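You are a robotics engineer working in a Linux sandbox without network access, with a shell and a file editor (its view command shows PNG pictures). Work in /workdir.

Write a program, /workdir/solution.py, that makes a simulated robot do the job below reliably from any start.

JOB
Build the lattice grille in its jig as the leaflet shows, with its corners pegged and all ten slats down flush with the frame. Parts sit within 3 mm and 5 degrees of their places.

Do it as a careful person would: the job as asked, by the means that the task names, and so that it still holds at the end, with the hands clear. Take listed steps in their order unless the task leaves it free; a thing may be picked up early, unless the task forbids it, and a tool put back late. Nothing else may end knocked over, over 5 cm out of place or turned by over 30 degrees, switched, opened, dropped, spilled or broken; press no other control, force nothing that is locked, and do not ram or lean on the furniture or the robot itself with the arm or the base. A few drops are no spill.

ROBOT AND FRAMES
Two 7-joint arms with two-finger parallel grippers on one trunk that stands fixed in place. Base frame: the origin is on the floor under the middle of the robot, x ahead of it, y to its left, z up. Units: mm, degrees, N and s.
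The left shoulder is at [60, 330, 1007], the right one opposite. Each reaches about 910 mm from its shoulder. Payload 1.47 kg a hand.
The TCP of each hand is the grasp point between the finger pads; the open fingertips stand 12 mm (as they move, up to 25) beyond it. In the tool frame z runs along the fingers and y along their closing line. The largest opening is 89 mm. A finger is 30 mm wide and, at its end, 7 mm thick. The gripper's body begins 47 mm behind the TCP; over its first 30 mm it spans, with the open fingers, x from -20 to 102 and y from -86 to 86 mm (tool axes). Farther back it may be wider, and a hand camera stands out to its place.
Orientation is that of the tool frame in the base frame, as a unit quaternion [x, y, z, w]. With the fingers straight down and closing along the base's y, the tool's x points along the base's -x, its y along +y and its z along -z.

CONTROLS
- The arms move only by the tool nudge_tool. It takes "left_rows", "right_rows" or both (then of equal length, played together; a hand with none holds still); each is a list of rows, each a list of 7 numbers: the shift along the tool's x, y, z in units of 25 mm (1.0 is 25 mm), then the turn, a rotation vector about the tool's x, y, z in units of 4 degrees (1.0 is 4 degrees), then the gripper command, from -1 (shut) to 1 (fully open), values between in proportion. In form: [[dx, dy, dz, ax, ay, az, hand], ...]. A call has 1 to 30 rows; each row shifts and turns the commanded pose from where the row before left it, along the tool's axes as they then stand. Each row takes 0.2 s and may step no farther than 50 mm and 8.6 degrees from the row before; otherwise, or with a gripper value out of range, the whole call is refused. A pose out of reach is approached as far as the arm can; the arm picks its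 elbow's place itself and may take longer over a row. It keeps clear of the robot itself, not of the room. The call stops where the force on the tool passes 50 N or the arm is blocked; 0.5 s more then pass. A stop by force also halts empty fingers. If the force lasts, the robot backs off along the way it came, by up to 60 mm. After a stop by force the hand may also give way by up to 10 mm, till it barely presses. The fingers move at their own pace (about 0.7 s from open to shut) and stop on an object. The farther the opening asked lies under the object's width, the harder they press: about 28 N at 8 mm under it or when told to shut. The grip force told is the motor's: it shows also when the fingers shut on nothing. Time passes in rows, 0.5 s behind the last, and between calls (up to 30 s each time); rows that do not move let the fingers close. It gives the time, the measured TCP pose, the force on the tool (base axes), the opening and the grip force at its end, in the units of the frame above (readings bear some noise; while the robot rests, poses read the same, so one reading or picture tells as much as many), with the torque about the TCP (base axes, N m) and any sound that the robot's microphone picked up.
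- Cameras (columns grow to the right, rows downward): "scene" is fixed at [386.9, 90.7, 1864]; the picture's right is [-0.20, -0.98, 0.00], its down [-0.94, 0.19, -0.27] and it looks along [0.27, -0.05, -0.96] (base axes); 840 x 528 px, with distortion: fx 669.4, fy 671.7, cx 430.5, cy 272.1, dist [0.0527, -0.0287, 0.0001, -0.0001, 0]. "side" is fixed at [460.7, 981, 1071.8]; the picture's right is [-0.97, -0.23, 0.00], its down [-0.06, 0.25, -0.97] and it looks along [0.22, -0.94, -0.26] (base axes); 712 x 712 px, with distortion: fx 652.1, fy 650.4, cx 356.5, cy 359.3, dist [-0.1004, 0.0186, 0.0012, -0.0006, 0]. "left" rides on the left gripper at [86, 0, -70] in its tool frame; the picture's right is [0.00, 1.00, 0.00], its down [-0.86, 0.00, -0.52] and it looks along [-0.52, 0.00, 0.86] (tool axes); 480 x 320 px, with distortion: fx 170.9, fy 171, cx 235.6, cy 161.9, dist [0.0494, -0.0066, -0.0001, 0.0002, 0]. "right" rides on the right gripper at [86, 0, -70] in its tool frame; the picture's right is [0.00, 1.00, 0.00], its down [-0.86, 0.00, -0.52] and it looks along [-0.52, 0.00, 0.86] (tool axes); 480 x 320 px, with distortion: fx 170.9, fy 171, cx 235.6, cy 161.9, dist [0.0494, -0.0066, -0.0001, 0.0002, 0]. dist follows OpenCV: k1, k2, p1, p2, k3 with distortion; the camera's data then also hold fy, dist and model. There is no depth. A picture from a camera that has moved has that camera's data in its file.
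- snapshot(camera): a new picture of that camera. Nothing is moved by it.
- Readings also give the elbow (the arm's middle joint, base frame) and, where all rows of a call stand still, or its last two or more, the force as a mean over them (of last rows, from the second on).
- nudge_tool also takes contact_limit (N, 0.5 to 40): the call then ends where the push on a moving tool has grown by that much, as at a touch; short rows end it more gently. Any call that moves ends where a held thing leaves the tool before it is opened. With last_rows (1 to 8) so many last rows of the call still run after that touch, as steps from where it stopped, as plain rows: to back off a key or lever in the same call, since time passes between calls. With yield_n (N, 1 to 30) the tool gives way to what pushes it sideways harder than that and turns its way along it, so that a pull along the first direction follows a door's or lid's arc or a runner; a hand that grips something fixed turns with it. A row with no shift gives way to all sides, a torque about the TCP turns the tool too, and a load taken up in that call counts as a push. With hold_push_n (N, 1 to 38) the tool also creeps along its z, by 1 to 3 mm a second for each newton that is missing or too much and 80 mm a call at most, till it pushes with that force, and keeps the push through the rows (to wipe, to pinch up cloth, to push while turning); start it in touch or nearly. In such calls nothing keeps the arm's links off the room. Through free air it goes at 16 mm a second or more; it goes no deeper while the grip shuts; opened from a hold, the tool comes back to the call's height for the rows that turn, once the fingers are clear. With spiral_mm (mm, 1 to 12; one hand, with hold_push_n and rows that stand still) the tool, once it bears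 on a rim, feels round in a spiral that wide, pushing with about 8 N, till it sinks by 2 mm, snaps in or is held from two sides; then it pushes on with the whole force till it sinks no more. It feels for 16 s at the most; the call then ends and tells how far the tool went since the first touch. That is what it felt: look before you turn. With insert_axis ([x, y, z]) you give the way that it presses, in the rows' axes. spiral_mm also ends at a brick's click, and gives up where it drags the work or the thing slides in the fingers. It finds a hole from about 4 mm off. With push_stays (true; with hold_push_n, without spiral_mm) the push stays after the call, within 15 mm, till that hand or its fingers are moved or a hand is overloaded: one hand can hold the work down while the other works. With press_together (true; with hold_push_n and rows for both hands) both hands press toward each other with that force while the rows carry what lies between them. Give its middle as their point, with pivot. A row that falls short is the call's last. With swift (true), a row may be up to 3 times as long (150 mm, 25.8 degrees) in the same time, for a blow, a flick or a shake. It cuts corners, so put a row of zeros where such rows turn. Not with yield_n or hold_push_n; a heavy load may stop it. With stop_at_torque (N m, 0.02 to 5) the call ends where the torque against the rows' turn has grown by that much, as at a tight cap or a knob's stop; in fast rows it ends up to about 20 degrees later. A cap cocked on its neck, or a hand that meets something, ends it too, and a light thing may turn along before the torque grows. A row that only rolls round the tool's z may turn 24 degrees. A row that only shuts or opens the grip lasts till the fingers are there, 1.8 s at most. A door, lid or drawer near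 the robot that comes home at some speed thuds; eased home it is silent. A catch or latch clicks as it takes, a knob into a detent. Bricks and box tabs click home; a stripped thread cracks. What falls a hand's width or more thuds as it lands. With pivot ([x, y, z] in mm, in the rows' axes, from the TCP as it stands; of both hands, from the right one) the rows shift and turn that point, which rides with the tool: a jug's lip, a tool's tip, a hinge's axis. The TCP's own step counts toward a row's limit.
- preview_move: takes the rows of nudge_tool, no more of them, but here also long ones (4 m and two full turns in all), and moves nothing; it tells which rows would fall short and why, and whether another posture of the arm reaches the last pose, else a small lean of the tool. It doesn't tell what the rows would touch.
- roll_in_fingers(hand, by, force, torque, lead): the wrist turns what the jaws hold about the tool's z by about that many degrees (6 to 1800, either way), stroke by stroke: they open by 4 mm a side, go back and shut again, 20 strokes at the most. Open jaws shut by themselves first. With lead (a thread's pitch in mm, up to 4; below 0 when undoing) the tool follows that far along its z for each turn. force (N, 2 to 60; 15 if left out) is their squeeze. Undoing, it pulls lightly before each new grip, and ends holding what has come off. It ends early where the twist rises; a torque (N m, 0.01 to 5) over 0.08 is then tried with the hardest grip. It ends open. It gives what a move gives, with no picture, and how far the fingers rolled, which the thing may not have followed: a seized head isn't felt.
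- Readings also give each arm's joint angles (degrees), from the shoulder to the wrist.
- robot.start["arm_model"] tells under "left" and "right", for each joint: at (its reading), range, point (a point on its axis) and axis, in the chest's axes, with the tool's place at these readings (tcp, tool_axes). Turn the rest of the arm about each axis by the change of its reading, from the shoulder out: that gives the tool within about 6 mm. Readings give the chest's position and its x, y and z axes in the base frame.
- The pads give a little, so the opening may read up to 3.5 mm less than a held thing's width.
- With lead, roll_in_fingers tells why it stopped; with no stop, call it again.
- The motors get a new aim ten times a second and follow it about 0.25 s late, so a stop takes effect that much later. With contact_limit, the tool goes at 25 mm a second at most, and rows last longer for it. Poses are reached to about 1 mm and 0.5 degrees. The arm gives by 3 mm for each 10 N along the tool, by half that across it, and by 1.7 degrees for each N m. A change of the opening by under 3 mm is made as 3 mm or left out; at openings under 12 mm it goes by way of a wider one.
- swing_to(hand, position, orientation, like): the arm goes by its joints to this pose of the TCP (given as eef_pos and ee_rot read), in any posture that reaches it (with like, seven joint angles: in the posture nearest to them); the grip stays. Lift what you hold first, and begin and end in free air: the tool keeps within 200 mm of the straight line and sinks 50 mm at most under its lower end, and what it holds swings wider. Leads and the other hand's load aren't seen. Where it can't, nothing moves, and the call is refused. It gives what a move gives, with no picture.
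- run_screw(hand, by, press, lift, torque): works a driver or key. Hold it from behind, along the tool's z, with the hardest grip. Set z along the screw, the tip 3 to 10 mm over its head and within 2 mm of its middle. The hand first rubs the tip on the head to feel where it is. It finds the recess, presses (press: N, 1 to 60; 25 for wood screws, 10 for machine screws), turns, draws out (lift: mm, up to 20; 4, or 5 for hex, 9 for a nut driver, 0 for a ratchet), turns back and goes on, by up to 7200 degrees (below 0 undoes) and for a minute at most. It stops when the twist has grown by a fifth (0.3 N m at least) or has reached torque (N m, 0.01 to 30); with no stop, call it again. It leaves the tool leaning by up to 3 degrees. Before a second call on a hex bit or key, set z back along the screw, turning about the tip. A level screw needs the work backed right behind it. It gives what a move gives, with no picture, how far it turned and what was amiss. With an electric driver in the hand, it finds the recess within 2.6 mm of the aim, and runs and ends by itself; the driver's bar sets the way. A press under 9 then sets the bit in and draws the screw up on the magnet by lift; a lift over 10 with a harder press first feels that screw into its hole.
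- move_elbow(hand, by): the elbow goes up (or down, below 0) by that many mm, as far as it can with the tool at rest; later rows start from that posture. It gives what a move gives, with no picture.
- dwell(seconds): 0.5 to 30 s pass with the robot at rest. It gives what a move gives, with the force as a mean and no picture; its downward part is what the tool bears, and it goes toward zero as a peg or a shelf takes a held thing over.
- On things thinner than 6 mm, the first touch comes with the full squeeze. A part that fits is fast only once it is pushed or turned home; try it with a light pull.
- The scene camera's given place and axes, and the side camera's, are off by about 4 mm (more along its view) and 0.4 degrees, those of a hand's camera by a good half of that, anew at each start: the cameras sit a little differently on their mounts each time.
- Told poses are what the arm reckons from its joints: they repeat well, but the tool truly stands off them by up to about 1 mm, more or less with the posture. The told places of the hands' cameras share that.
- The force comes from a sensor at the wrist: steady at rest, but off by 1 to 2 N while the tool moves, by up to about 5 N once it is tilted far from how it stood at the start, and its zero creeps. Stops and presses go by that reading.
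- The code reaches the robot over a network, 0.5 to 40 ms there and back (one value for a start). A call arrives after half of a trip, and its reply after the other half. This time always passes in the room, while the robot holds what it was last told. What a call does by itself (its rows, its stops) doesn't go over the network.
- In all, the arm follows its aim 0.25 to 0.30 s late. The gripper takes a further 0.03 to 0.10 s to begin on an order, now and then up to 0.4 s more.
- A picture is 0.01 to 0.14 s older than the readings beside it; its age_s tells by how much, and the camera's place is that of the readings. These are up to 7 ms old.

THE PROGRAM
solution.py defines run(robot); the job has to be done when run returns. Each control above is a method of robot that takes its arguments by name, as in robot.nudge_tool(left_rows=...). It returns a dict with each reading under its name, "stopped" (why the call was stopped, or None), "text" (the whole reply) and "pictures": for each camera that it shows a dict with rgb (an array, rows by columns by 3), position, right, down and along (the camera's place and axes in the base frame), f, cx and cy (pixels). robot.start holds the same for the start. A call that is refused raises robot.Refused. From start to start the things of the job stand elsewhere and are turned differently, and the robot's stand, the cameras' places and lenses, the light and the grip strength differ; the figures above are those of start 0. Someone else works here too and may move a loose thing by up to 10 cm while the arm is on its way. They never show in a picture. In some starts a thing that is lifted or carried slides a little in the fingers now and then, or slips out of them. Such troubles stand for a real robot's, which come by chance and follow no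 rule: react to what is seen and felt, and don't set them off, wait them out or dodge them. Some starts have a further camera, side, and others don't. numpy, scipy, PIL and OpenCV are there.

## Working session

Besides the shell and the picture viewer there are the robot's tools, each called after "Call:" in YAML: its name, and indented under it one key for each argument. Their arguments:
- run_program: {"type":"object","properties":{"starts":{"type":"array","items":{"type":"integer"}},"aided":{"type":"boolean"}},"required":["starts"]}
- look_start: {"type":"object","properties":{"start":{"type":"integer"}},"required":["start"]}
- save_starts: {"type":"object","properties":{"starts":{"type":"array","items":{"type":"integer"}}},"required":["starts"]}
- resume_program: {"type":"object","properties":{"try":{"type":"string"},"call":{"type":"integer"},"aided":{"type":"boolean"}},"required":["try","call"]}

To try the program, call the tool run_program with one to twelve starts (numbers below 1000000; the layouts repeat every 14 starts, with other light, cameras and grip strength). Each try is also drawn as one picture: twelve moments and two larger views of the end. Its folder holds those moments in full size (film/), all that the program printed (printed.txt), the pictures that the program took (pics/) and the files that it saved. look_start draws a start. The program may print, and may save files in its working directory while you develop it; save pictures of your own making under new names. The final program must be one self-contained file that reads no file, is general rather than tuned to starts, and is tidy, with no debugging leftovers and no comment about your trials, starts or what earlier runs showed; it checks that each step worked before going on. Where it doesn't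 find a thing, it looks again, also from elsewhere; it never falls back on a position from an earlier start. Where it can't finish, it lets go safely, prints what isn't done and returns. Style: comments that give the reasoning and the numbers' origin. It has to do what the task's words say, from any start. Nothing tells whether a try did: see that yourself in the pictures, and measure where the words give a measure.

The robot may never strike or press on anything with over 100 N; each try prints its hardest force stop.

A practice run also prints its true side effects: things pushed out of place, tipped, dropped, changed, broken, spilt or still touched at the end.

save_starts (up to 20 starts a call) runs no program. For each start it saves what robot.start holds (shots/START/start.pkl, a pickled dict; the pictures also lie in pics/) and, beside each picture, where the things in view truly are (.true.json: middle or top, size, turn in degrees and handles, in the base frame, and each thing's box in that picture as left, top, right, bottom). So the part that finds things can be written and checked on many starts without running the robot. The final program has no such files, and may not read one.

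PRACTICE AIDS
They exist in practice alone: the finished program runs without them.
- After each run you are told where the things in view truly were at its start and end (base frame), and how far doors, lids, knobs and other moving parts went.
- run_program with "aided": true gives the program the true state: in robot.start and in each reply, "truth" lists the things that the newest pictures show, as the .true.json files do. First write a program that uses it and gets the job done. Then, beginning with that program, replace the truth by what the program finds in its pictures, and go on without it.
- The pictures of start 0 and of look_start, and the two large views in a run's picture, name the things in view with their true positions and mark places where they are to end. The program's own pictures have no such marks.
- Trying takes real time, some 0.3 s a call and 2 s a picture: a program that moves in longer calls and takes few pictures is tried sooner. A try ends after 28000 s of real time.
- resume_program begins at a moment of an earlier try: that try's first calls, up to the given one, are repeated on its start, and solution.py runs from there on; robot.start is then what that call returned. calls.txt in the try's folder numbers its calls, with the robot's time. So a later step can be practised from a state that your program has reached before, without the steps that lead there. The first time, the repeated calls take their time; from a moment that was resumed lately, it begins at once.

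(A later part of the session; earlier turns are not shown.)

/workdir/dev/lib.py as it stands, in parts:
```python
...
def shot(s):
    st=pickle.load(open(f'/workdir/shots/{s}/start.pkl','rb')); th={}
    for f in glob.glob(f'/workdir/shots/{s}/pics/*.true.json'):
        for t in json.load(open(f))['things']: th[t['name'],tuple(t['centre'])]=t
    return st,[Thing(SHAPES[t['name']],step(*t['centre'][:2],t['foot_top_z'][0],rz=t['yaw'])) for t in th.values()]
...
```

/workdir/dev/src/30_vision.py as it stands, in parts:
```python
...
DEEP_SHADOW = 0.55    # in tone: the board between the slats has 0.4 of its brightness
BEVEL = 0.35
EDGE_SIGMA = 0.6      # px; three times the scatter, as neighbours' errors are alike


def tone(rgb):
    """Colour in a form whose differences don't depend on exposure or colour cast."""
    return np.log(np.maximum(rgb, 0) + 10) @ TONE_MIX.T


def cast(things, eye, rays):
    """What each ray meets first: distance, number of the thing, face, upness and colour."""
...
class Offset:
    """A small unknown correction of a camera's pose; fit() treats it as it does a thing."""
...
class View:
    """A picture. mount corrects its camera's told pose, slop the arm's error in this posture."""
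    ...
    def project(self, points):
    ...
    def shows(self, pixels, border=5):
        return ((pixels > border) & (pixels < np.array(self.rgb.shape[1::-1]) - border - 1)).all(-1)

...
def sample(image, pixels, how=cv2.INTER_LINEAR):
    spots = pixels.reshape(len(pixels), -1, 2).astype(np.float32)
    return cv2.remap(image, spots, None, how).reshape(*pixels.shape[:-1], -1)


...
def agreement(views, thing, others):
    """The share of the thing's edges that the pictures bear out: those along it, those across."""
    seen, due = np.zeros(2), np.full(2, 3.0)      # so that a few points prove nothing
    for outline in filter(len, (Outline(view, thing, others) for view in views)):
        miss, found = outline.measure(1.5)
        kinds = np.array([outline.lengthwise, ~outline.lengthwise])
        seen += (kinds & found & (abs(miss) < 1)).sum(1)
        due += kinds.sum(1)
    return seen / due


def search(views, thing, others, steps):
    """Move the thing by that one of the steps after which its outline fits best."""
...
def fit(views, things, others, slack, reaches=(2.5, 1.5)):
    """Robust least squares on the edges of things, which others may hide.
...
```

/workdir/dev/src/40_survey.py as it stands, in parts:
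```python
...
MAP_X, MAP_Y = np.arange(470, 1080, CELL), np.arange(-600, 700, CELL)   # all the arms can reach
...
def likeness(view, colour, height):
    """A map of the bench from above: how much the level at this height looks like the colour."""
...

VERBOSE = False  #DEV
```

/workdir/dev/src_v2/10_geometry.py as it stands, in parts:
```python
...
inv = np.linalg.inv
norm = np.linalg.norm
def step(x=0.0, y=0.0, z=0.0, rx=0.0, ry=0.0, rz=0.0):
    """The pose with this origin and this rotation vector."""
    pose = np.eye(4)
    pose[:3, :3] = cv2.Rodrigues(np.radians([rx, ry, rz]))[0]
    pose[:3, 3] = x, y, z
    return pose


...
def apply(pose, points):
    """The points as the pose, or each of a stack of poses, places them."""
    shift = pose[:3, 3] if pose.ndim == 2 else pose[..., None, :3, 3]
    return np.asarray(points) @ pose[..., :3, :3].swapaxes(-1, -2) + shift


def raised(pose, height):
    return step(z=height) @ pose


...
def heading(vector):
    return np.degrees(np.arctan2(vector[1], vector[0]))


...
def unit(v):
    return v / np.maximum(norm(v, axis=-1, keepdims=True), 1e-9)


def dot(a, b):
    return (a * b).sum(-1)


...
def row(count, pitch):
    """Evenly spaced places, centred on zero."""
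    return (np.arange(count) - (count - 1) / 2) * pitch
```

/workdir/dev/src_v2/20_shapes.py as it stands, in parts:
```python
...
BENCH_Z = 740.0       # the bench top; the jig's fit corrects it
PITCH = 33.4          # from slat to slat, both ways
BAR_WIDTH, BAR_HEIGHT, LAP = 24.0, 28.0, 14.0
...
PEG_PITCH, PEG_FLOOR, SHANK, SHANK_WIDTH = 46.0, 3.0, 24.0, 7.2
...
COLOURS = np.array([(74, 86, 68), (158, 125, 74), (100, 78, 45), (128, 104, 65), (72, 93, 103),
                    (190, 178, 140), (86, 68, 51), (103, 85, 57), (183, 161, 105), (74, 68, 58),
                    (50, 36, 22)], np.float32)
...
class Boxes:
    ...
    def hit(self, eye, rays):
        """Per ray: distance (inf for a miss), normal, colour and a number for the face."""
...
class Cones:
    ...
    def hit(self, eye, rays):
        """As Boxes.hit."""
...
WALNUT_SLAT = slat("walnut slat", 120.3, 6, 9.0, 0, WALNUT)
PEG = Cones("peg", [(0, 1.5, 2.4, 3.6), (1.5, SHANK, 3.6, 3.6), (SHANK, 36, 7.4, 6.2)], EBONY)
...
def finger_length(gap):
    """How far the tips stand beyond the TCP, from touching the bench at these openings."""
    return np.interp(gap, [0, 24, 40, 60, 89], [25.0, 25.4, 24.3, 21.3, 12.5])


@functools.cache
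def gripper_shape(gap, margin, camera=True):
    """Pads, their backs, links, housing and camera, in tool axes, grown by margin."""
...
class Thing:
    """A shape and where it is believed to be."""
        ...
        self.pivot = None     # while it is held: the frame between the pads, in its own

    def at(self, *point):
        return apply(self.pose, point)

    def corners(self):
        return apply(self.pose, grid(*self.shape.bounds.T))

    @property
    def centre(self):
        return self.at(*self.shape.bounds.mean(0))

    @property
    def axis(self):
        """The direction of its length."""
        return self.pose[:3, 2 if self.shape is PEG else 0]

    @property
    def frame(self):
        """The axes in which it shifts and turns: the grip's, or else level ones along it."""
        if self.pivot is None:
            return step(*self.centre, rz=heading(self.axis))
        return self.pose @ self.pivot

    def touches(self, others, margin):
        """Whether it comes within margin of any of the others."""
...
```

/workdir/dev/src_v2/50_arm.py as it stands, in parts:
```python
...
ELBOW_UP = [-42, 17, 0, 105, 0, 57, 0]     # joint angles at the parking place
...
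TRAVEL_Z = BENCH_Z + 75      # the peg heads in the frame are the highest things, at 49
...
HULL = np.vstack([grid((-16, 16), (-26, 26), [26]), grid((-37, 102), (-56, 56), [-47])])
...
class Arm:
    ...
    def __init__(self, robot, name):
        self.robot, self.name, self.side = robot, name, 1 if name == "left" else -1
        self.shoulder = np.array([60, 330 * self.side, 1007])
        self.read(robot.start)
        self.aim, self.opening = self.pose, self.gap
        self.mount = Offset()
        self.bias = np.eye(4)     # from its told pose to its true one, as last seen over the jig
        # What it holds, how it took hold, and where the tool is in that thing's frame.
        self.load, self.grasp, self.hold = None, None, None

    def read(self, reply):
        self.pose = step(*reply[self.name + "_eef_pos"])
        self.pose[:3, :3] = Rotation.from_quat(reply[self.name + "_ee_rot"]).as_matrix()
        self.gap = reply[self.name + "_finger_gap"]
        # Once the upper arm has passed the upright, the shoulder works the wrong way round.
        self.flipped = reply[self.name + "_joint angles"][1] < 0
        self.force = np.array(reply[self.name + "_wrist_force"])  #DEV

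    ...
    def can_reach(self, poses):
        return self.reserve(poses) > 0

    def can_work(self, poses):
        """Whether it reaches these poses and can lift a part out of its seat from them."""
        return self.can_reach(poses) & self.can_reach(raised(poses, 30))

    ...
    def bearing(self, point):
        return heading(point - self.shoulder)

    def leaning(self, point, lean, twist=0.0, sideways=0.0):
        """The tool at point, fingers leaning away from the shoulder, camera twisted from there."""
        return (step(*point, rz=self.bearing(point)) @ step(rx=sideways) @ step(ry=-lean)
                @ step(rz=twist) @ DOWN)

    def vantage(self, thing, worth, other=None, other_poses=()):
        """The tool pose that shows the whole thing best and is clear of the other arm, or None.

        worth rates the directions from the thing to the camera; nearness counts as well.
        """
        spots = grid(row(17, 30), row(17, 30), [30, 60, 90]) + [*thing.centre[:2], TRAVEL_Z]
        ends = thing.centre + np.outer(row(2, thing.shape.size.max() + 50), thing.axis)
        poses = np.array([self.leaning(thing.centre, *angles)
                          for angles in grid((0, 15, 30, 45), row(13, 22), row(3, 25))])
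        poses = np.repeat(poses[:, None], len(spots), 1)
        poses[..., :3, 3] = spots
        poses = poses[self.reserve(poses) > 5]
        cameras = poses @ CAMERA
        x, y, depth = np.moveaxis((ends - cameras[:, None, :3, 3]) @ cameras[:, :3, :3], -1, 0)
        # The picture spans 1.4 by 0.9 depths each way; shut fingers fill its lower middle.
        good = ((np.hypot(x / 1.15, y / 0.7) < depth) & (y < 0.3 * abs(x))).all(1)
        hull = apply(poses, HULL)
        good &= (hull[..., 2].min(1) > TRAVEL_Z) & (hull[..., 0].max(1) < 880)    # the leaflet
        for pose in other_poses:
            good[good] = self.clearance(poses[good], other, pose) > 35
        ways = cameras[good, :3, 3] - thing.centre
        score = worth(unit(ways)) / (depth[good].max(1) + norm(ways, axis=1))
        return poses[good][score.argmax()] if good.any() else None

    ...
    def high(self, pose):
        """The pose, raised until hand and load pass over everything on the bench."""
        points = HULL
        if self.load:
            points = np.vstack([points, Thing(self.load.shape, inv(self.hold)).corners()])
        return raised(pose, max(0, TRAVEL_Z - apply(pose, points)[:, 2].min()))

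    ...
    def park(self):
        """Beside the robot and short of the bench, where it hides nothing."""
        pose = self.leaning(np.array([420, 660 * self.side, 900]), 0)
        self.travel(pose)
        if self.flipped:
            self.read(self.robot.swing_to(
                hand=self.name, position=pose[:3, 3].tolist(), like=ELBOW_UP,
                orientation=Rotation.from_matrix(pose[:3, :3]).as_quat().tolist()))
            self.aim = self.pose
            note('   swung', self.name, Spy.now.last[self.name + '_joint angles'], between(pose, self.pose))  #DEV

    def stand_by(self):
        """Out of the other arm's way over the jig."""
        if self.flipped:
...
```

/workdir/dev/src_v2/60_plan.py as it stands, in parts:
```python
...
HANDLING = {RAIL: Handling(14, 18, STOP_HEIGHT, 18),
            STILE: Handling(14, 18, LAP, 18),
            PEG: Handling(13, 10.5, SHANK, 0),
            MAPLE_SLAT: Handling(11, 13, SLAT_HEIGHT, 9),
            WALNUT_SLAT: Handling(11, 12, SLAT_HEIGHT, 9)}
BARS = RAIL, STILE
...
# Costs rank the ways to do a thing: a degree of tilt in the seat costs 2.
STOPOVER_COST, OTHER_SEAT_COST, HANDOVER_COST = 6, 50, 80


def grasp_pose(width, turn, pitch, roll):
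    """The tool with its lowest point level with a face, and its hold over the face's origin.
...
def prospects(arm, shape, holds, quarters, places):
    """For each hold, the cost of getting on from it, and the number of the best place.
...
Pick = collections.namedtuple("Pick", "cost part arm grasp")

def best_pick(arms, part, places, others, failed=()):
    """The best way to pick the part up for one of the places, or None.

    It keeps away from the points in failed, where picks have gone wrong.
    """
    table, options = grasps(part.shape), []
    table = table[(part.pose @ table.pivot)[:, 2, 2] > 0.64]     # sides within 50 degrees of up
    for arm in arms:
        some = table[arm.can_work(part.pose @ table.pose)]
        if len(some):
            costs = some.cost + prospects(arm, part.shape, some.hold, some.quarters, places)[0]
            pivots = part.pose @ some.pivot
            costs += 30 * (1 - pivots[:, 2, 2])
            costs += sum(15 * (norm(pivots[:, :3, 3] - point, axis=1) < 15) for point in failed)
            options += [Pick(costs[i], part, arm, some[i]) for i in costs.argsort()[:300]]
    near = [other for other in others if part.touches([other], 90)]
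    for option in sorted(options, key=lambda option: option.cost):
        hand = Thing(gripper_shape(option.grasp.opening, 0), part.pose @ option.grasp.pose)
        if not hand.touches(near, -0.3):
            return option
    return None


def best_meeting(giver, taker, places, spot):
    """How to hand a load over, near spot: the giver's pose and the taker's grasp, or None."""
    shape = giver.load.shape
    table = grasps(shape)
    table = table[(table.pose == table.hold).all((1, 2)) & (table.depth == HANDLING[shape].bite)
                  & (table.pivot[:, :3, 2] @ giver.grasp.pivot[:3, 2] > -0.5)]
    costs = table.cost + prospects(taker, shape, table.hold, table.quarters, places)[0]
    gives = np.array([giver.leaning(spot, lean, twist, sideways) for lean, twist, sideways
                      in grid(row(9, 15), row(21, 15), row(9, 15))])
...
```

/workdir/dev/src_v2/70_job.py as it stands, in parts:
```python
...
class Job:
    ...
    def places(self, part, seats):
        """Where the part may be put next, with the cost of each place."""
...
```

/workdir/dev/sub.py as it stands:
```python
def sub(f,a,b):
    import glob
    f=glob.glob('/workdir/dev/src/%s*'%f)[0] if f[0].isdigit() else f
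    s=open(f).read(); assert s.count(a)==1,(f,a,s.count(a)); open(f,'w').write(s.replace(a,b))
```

```bash
cd /workdir/dev; cat > src/45_stray.py <<'EOF'


# ---------------------------------------------------------------------------
# Finding a part that has fallen or was moved, however it lies
# ---------------------------------------------------------------------------

# Lights from bright to dim and warm, and how often each falls on an upward
# and on an upright face; counted in pictures of the things at known places.
LIGHTS = np.array([(1.3, 1.32, 1.35), (1, 1, 1), (0.76, 0.75, 0.73), (0.56, 0.53, 0.48),
                   (0.4, 0.35, 0.27), (0.27, 0.22, 0.14)], np.float32)
UPWARD, UPRIGHT = np.array([(15, 55, 20, 6, 3, 1), (0, 1, 5, 25, 40, 29)]) / 100
TONE_SCATTER = np.array([0.1, 0.06, 0.06], np.float32)


def chance(miss):
    """How likely a pixel's tone is off by so much; the tails are longer than a bell's."""
    return (1 + ((miss / TONE_SCATTER) ** 2).sum(-1) / 8) ** -5


class Clues:
    """A view set beside what the known things would show in it."""

    def __init__(self, view, things):
        rgb = cv2.GaussianBlur(view.rgb, (0, 0), 0.8)
        eye, rays = view.pose[:3, 3], view.rays(np.dstack(np.indices(rgb.shape[:2], float)[::-1]))
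        far, _, _, self.up, self.colour = (
            a.reshape(rgb.shape[:2]) for a in cast(view.screens + things, eye, rays))
        # The upward faces in the middle of the bench serve as the grey card.
        spots = eye + far[..., None] * rays.reshape(rgb.shape)
        card = ((abs(spots[..., :2] - [700, 0]) < [180, 500]).all(-1)
                & (self.up > 0.8) & (self.colour != HOLE))
        self.tones = tone(rgb / np.median(rgb[card] / COLOURS[self.colour[card]], axis=0))
        self.view, self.far, self.odds = view, far.astype(np.float32), None

    def weigh(self, shape, earlier=None):
        """Rate each pixel from -1 to 1: does it rather show a stray part of this shape?"""
        stray, known = 0, 0
        for light, upward, upright in zip(LIGHTS, UPWARD, UPRIGHT):
            tones = tone(COLOURS * light)
            stray += chance(self.tones - tones[shape.colours[0]]) * (upward + upright) / 2
            known += (chance(self.tones - tones[self.colour])
                      * np.where(self.up > 0.5, upward, upright))
        if earlier:
            # Where an earlier picture showed the same thing, it should look just the same.
            known = np.where(abs(self.far - earlier.far) < 3,
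                             0.1 * known + 4 * chance(2 * (self.tones - earlier.tones)), known)
        odds = 2 * stray / (stray + known + 0.002) - 1      # it may also be neither
        self.odds = (odds * (self.colour != HOLE)).astype(np.float32)
        return self

    def rate(self, points, normals):
        """How well faces at these points would suit the picture."""
        pixels, way = self.view.project(points), self.view.pose[:3, 3] - points
        hidden = norm(way, axis=-1) > sample(self.far, pixels, cv2.INTER_NEAREST)[..., 0] + 2
        # Hidden points count a little against a pose, or parts would sink into things.
        odds = np.where(hidden, -0.3, sample(self.odds, pixels)[..., 0])
        return odds * np.maximum(dot(unit(way), normals), 0) * self.view.shows(pixels)


@functools.cache
def skin(shape):
    """Points all over a shape, and the normals there."""
    dice, found = np.random.default_rng(0), []
    while len(found) < 200:
        eye = 1000 * unit(dice.normal(size=3))
        ray = unit(dice.uniform(*shape.bounds) - eye)
        far, normal, _, _ = shape.hit(eye, ray[None])
        if far[0] < np.inf:
            found.append((eye + far[0] * ray, normal[0]))
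    return np.array(found).swapaxes(0, 1)


def suitability(clues, shape, poses):
    """For each pose, how well the shape suits the pictures there, from about -1 to 1."""
    points, normals = skin(shape)
    points, normals = apply(poses, points), normals @ poses[:, :3, :3].swapaxes(1, 2)
    # On average a body's silhouette has a quarter of its surface.
    return 4 * np.mean([clue.rate(points, normals) for clue in clues], axis=(0, 2))


def breed(clues, shape, poses, spreads):
    """Let a crowd of poses drift to where they suit the pictures: the best one and its score.

    In each round the best twenty are scattered anew, by that round's spread in mm.
    """
    dice, middle = np.random.default_rng(len(clues)), step(*shape.bounds.mean(0))
    levers = np.sqrt(shape.size @ shape.size - shape.size ** 2) / 3.5
    for spread in spreads:
        scores = suitability(clues, shape, poses)
        best = poses[scores.argsort()[-20:]]
        steps = np.tile(np.eye(4), (300, 1, 1))
        turns, shifts = spread * dice.normal(size=(2, 300, 3)) * dice.uniform(0, 1.5, (2, 300, 3))
        steps[:, :3, :3] = Rotation.from_rotvec(turns / levers).as_matrix()
        steps[:, :3, 3] = shifts * np.sqrt(shape.size / shape.size.min())
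        poses = np.concatenate([best, np.resize(best, steps.shape) @ middle @ steps @ inv(middle)])
    return best[-1], scores.max()


def guess(clues, part):
    """Put the part where, on all the bench, the pictures speak most for it."""
    dice, from_middle = np.random.default_rng(len(clues)), step(*-part.shape.bounds.mean(0))
    spots = grid(MAP_X[::2], MAP_Y[::2], BENCH_Z + np.array([10, 22, 34]))
    weight = sum(clue.rate(spots.reshape(len(MAP_X[::2]), -1, 3), [0, 0, 1]) for clue in clues)
    weight = np.maximum(weight.ravel(), 1e-3) ** 2
    poses = [step(*spot, rz=dice.uniform(0, 360)) @ step(rx=dice.uniform(0, 360)) @ from_middle
             for spot in dice.choice(spots, 3000, p=weight / weight.sum())]
    part.pose, _ = breed(clues, part.shape, np.array(poses + [part.pose]), np.geomspace(6, 1, 14))


def make_out(clues, part, others):
    """Find which way round and which side up a guessed part lies. False if it isn't there."""
    shape, views, trials = part.shape, [clue.view for clue in clues], []
    middle = step(*shape.bounds.mean(0))
    for flip, roll in grid((0, 180) if shape in BARS else [0],
                           range(0, 360, 180 if shape is PEG else 90)):
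        start = part.pose @ middle @ step(rz=flip) @ step(rx=roll) @ inv(middle)
        pose, score = breed(clues, shape, start[None], np.geomspace(2.5, 0.3, 9))
        if shape is PEG:
            # The shadow around a lying peg swallows its edges, so colour has to do.
            # Its x is turned upward, as the table of grasps has it.
            trials.append((score, score > 0.35, pose @ step(rz=heading(pose[2]))))
            continue
        trial = Thing(shape, pose)
        slack = {trial: [3, 3, 3, 10, 2, 2]}
        fit(views, [trial], others, slack, (5, 3))
        search(views, trial, others,
               np.outer(row(51, 1), [*trial.axis @ trial.frame[:3, :3], 0, 0, 0]))
        fit(views, [trial], others, slack, FAR_AND_NEAR)
        # The long edges fit any way round; it is the ends and notches that tell.
        along, across = agreement(views, trial, others)
        trials.append((score + along + 2 * across, score > 0.1 and along > 0.5 and across > 0.4,
                       trial.pose))
        part.trials = getattr(part, 'trials', []) + [(score, along, across)]  #DEV
    part.trials = np.array(sorted(part.trials, key=sum)[:-3:-1] if shape is not PEG else [t[0] for t in trials]).round(2).tolist()  #DEV
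    part.worth = part.__dict__.pop('trials')  #DEV
    _, there, part.pose = max(trials, key=lambda trial: trial[0])
    return there
EOF
python - <<'EOF'
from sub import sub
sub('30','''BEVEL = 0.35
EDGE_SIGMA = 0.6      # px; three times the scatter, as neighbours' errors are alike
''','''BEVEL = 0.35          # mm; how much a walnut slat's broken edge takes off its lit top
EDGE_SIGMA = 0.6      # px; three times the scatter, as neighbours' errors are alike
FAR_AND_NEAR = 4, 2.5, 1.5    # px; how far the rounds of a usual fit seek for edges
''')
sub('30','np.full(2, 3.0)','np.full(2, 5.0)')
sub('40','''
VERBOSE = False  #DEV
''','''VERBOSE = False  #DEV
''')
# arm
sub('50','''        self.bias = np.eye(4) ''','''        self.floor = TRAVEL_Z     # hand and load stay over this height when they travel
        self.bias = np.eye(4) ''')
sub('50','[*thing.centre[:2], TRAVEL_Z]','[*thing.centre[:2], self.floor]')
sub('50','(hull[..., 2].min(1) > TRAVEL_Z)','(hull[..., 2].min(1) > self.floor)')
sub('50','max(0, TRAVEL_Z - apply','max(0, self.floor - apply')
sub('50','''    def vantage(self, thing, worth, other=None, other_poses=()):
        """The tool pose that shows the whole thing best and is clear of the other arm, or None.
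''','''    def overview(self):
        """The tool pose from which the camera looks down on this arm's half of the bench."""
        return self.leaning(np.array([570, 260 * self.side, 1030]), 30)

    def vantage(self, thing, worth, other=None, other_poses=()):
        """The tool pose that shows the whole thing best and is clear of the other arm.
''')
sub('50','if good.any() else None','if good.any() else self.overview()')
sub('50','''        if self.flipped:
            self.read(self.robot.swing_to(
                hand=self.name, position=pose[:3, 3].tolist(), like=ELBOW_UP,
                orientation=Rotation.from_matrix(pose[:3, :3]).as_quat().tolist()))
            self.aim = self.pose
''','''        if self.flipped:
            try:
                self.read(self.robot.swing_to(
                    hand=self.name, position=pose[:3, 3].tolist(), like=ELBOW_UP,
                    orientation=Rotation.from_matrix(pose[:3, :3]).as_quat().tolist()))
            except self.robot.Refused:
                return      # it can work on as it is, only with less reach across
            self.aim = self.pose
''')
# plan
s=open('src/60_plan.py').read()
a=s.index('@functools.cache\ndef grasps'); b=s.index('@functools.cache\ndef tilts')
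s=s[:a]+'''def sides(shape):
    """The sides by which a part can be taken.

    For each: its quarter turns from the top, its pose, the width between the
    pads, the places along it and the hand's angles (turn, pitch, roll).
    """
    _, *section = shape.size
    if shape is PEG:
        all_round = grid(shape.turns, range(0, 41, 5), [0])
        yield 0, step(z=section[1]), section[0], [0], all_round
        yield 2, step(rx=180), SHANK_WIDTH, [0], all_round
        # A lying peg is taken so far down the shank that its head is free for the other hand.
        for lean in range(-5, 31, 5):
            yield (1, step(ry=90) @ step(z=SHANK_WIDTH / 2), SHANK_WIDTH,
                   [-2 - min(abs(lean), 25) / 4], [(0, lean, 0)] + [(180, -lean, 0)] * (lean <= 20))
        return
    for side in range(4):
        width, height = np.roll(section, side)
        rolls = row(13 if shape in BARS else 5 if side % 2 else 1, 3)
        between_notches = row(7 if side and shape is WALNUT_SLAT else 5, PITCH)
        yield (min(side, 4 - side), step(z=section[1] / 2, rx=90 * side) @ step(z=height / 2),
               width, between_notches, grid((0, 180), range(0, 46, 5), rolls))


@functools.cache
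def grasps(shape):
    """A table of the ways to take a part, all in the part's frame.

    The far half of the bench is beyond an upright hand, so the hand has to
    lean. Pitch does no harm. Roll tips the part into line with the pads, which
    a slat in its rack isn't free to do: pose is the tool before that, hold after.
    """
    handling, table = HANDLING[shape], []
    for quarters, face, width, offsets, angles in sides(shape):
        # The right way up, it is best held in the middle; else that is left to the other hand.
        best_offset = 55 if quarters else 0
        for turn, pitch, roll in angles:
            pose, hold = grasp_pose(width, turn, pitch, roll), grasp_pose(width, turn, pitch, 0)
            for offset, bite in grid(offsets, (1, 0.75, 0.52)):
                aside = (abs(offset) - best_offset) / shape.size[0] * (shape is not PEG)
                cost = abs(roll) / 2 + abs(pitch - 10) / 10 + (9 * aside) ** 2 + 30 * (1 - bite)
                grip, depth = face @ step(offset), handling.bite * bite
                table.append((grip @ step(z=-depth) @ pose, grip @ step(z=-depth) @ hold,
                              grip @ step(z=-depth / 2, rz=turn), width, width + handling.slack,
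                              depth, quarters, cost))
    return np.rec.array(table, [(name, float, (4, 4)) for name in ("pose", "hold", "pivot")] + [
        (name, float) for name in ("width", "opening", "depth", "quarters", "cost")])


'''+s[b:]
a=s.index('def best_pick'); b=s.index('def best_meeting')
s=s[:a]+'''def best_pick(arms, part, places, others, tried=()):
    """The best way to pick the part up for one of the places, or None.

    It shuns the tool poses in tried, from which things have gone wrong.
    """
    table, options = grasps(part.shape), []
    table = table[(part.pose @ table.pivot)[:, 2, 2] > 0.64]     # sides within 50 degrees of up
    for arm in arms:
        some = table[arm.can_work(part.pose @ table.pose)]
        if len(some):
            costs = some.cost + prospects(arm, part.shape, some.hold, some.quarters, places)[0]
            costs += 30 * (1 - (part.pose @ some.pivot)[:, 2, 2])
            # Far across, the shoulder comes near the posture in which it flips.
            costs += max(0, -arm.side * part.centre[1] - 100) / 5
            for pose in tried:
                away = apply(part.pose @ some.pose, HULL) - apply(pose, HULL)
                costs += 15 * (norm(away, axis=2).max(1) < 25)
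            options += [Pick(costs[i], part, arm, some[i]) for i in costs.argsort()[:300]]
    near = [other for other in others if part.touches([other], 90)]
    for option in sorted(options, key=lambda option: option.cost):
        hand = Thing(gripper_shape(option.grasp.opening, 0), part.pose @ option.grasp.pose)
        if not hand.touches(near, -0.3):
            return option
    return None


def fingertip_poses(arm, point, way):
    """Poses with the shut fingers' lowest edge at point and square to way, least lean first."""
    for lean, turn in grid(range(0, 56, 5), range(0, 360, 90)):
        pose = arm.leaning(point, lean, heading(way) + 90 + turn - arm.bearing(point))
        tips = apply(pose, grid(row(2, 24), row(2, 14), [finger_length(0)]))
        pose[:3, 3] += point - tips[tips[:, 2] < tips[:, 2].min() + 1].mean(0)
        if arm.can_reach(pose) and arm.can_reach(raised(pose, 10)):
            yield pose


def pushes(arms, part, others):
    """The pushes for which part and hand have room: arm, the tool's first pose, the part's shift."""
    near = [other for other in others if part.touches([other], 200)]
    lengths = (20, 40, 70, 110) if part.shape is PEG else (15, 25, 35, 50)
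    for turn, arm in itertools.product(range(0, 360, 15 if part.shape is PEG else 90), arms):
        way = (part.frame @ step(rz=turn))[:3, 0]
        # Push at its middle or, lengthwise, at its end. Hooking a bar by its top saves reach.
        point = part.centre - np.trunc(1.1 * way @ part.axis) * part.axis * part.length / 2
        point[2] += BAR_HEIGHT / 2 - 6 if part.shape in BARS else -2
        free = Thing(part.shape, raised(part.pose, 3)).free_run(way, lengths[-1], near)
        for pose in itertools.islice(fingertip_poses(arm, point, way), 8 * (free >= lengths[0])):
            hand = Thing(gripper_shape(0, 0), pose)
            while hand.touches([part], PUSH_GAP):
                hand.pose = step(*-way) @ hand.pose
            room = hand.free_run(way, free + PUSH_GAP, near) - PUSH_GAP
            shifts = [length * way for length in lengths if length <= room
                      and arm.can_reach(step(*length * way) @ hand.pose)]
            if shifts and arm.can_reach(raised(hand.pose, 10)):
                yield from ((arm, hand.pose, shift) for shift in shifts)
                break


def best_push(arms, part, places, others):
    """The shortest push that lets the part be picked up, else the one that brings it nearest."""
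    options = [option for option in pushes(arms, part, others)
               if (part.centre + option[2])[0] > min(part.centre[0], BENCH_FRONT + 50)]
    for arm, pose, shift in sorted(options, key=lambda option: norm(option[2])):
        # The part may lag a little behind the fingers.
        if best_pick(arms, Thing(part.shape, step(*0.8 * shift) @ part.pose), places, others):
            return arm, pose, shift
    return min(options, default=None,
               key=lambda option: norm(part.centre + option[2] - option[0].shoulder))


'''+s[b:]
s=s.replace('''STOPOVER_COST, OTHER_SEAT_COST, HANDOVER_COST = 6, 50, 80
''','''STOPOVER_COST, OTHER_SEAT_COST, HANDOVER_COST = 6, 50, 80
PUSH_GAP = 3          # mm between finger and part before a push
''')
open('src/60_plan.py','w').write(s)
sub('20','''PITCH = 33.4 ''','''BENCH_FRONT = 500.0   # its edge toward the robot
PITCH = 33.4 ''')
sub('20','''    @property
    def frame(self):''','''    @property
    def length(self):
        return self.shape.size.max()

    def ends(self, beyond=0.0):
        return self.centre + np.outer(row(2, self.length + 2 * beyond), self.axis)

    @property
    def frame(self):''')
open('src/20_shapes.py','a').write('''
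    def free_run(self, way, most, others):
        """How far, up to most, it can shift in this direction before it meets any of the others."""
        for length in np.r_[0:most:4, most]:
            if Thing(self.shape, step(*length * way) @ self.pose).touches(others, -0.5):
                return length - 4
        return most
''')
sub('50','''        ends = thing.centre + np.outer(row(2, thing.shape.size.max() + 50), thing.axis)
''','')
sub('50','''        x, y, depth = np.moveaxis((ends - cameras[:, None, :3, 3]) @ cameras[:, :3, :3], -1, 0)
''','''        ends = (thing.ends(25) - cameras[:, None, :3, 3]) @ cameras[:, :3, :3]
        x, y, depth = np.moveaxis(ends, -1, 0)
''')
EOF
cat > d6.py <<'EOF'
from lib import *
# bench front edge & stray objects in the 14 layouts
for s in range(0,20):
    st,th=shot(s); v=View(st['pictures']['scene'],Offset())
    MAP_X=np.arange(400,1200,2.); import lib; lib.MAP_X=MAP_X
    L=likeness(v,GREEN,740); m=(abs(MAP_Y)>450)&(abs(MAP_Y)<600)
    p=np.percentile(L[:,m],70,axis=1); print(s,MAP_X[np.argmax(np.convolve(p>0.4,np.ones(10),'valid')>9)],end=' | ')
EOF
python d6.py
```

```text
0 510.0 | 1 510.0 | 2 490.0 | 3 500.0 | 4 504.0 | 5 478.0 | 6 488.0 | 7 494.0 | 8 460.0 | 9 504.0 | 10 488.0 | 11 498.0 | 12 496.0 | 13 504.0 | 14 508.0 | 15 506.0 | 16 528.0 | 17 494.0 | 18 510.0 | 19 498.0 | 
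```

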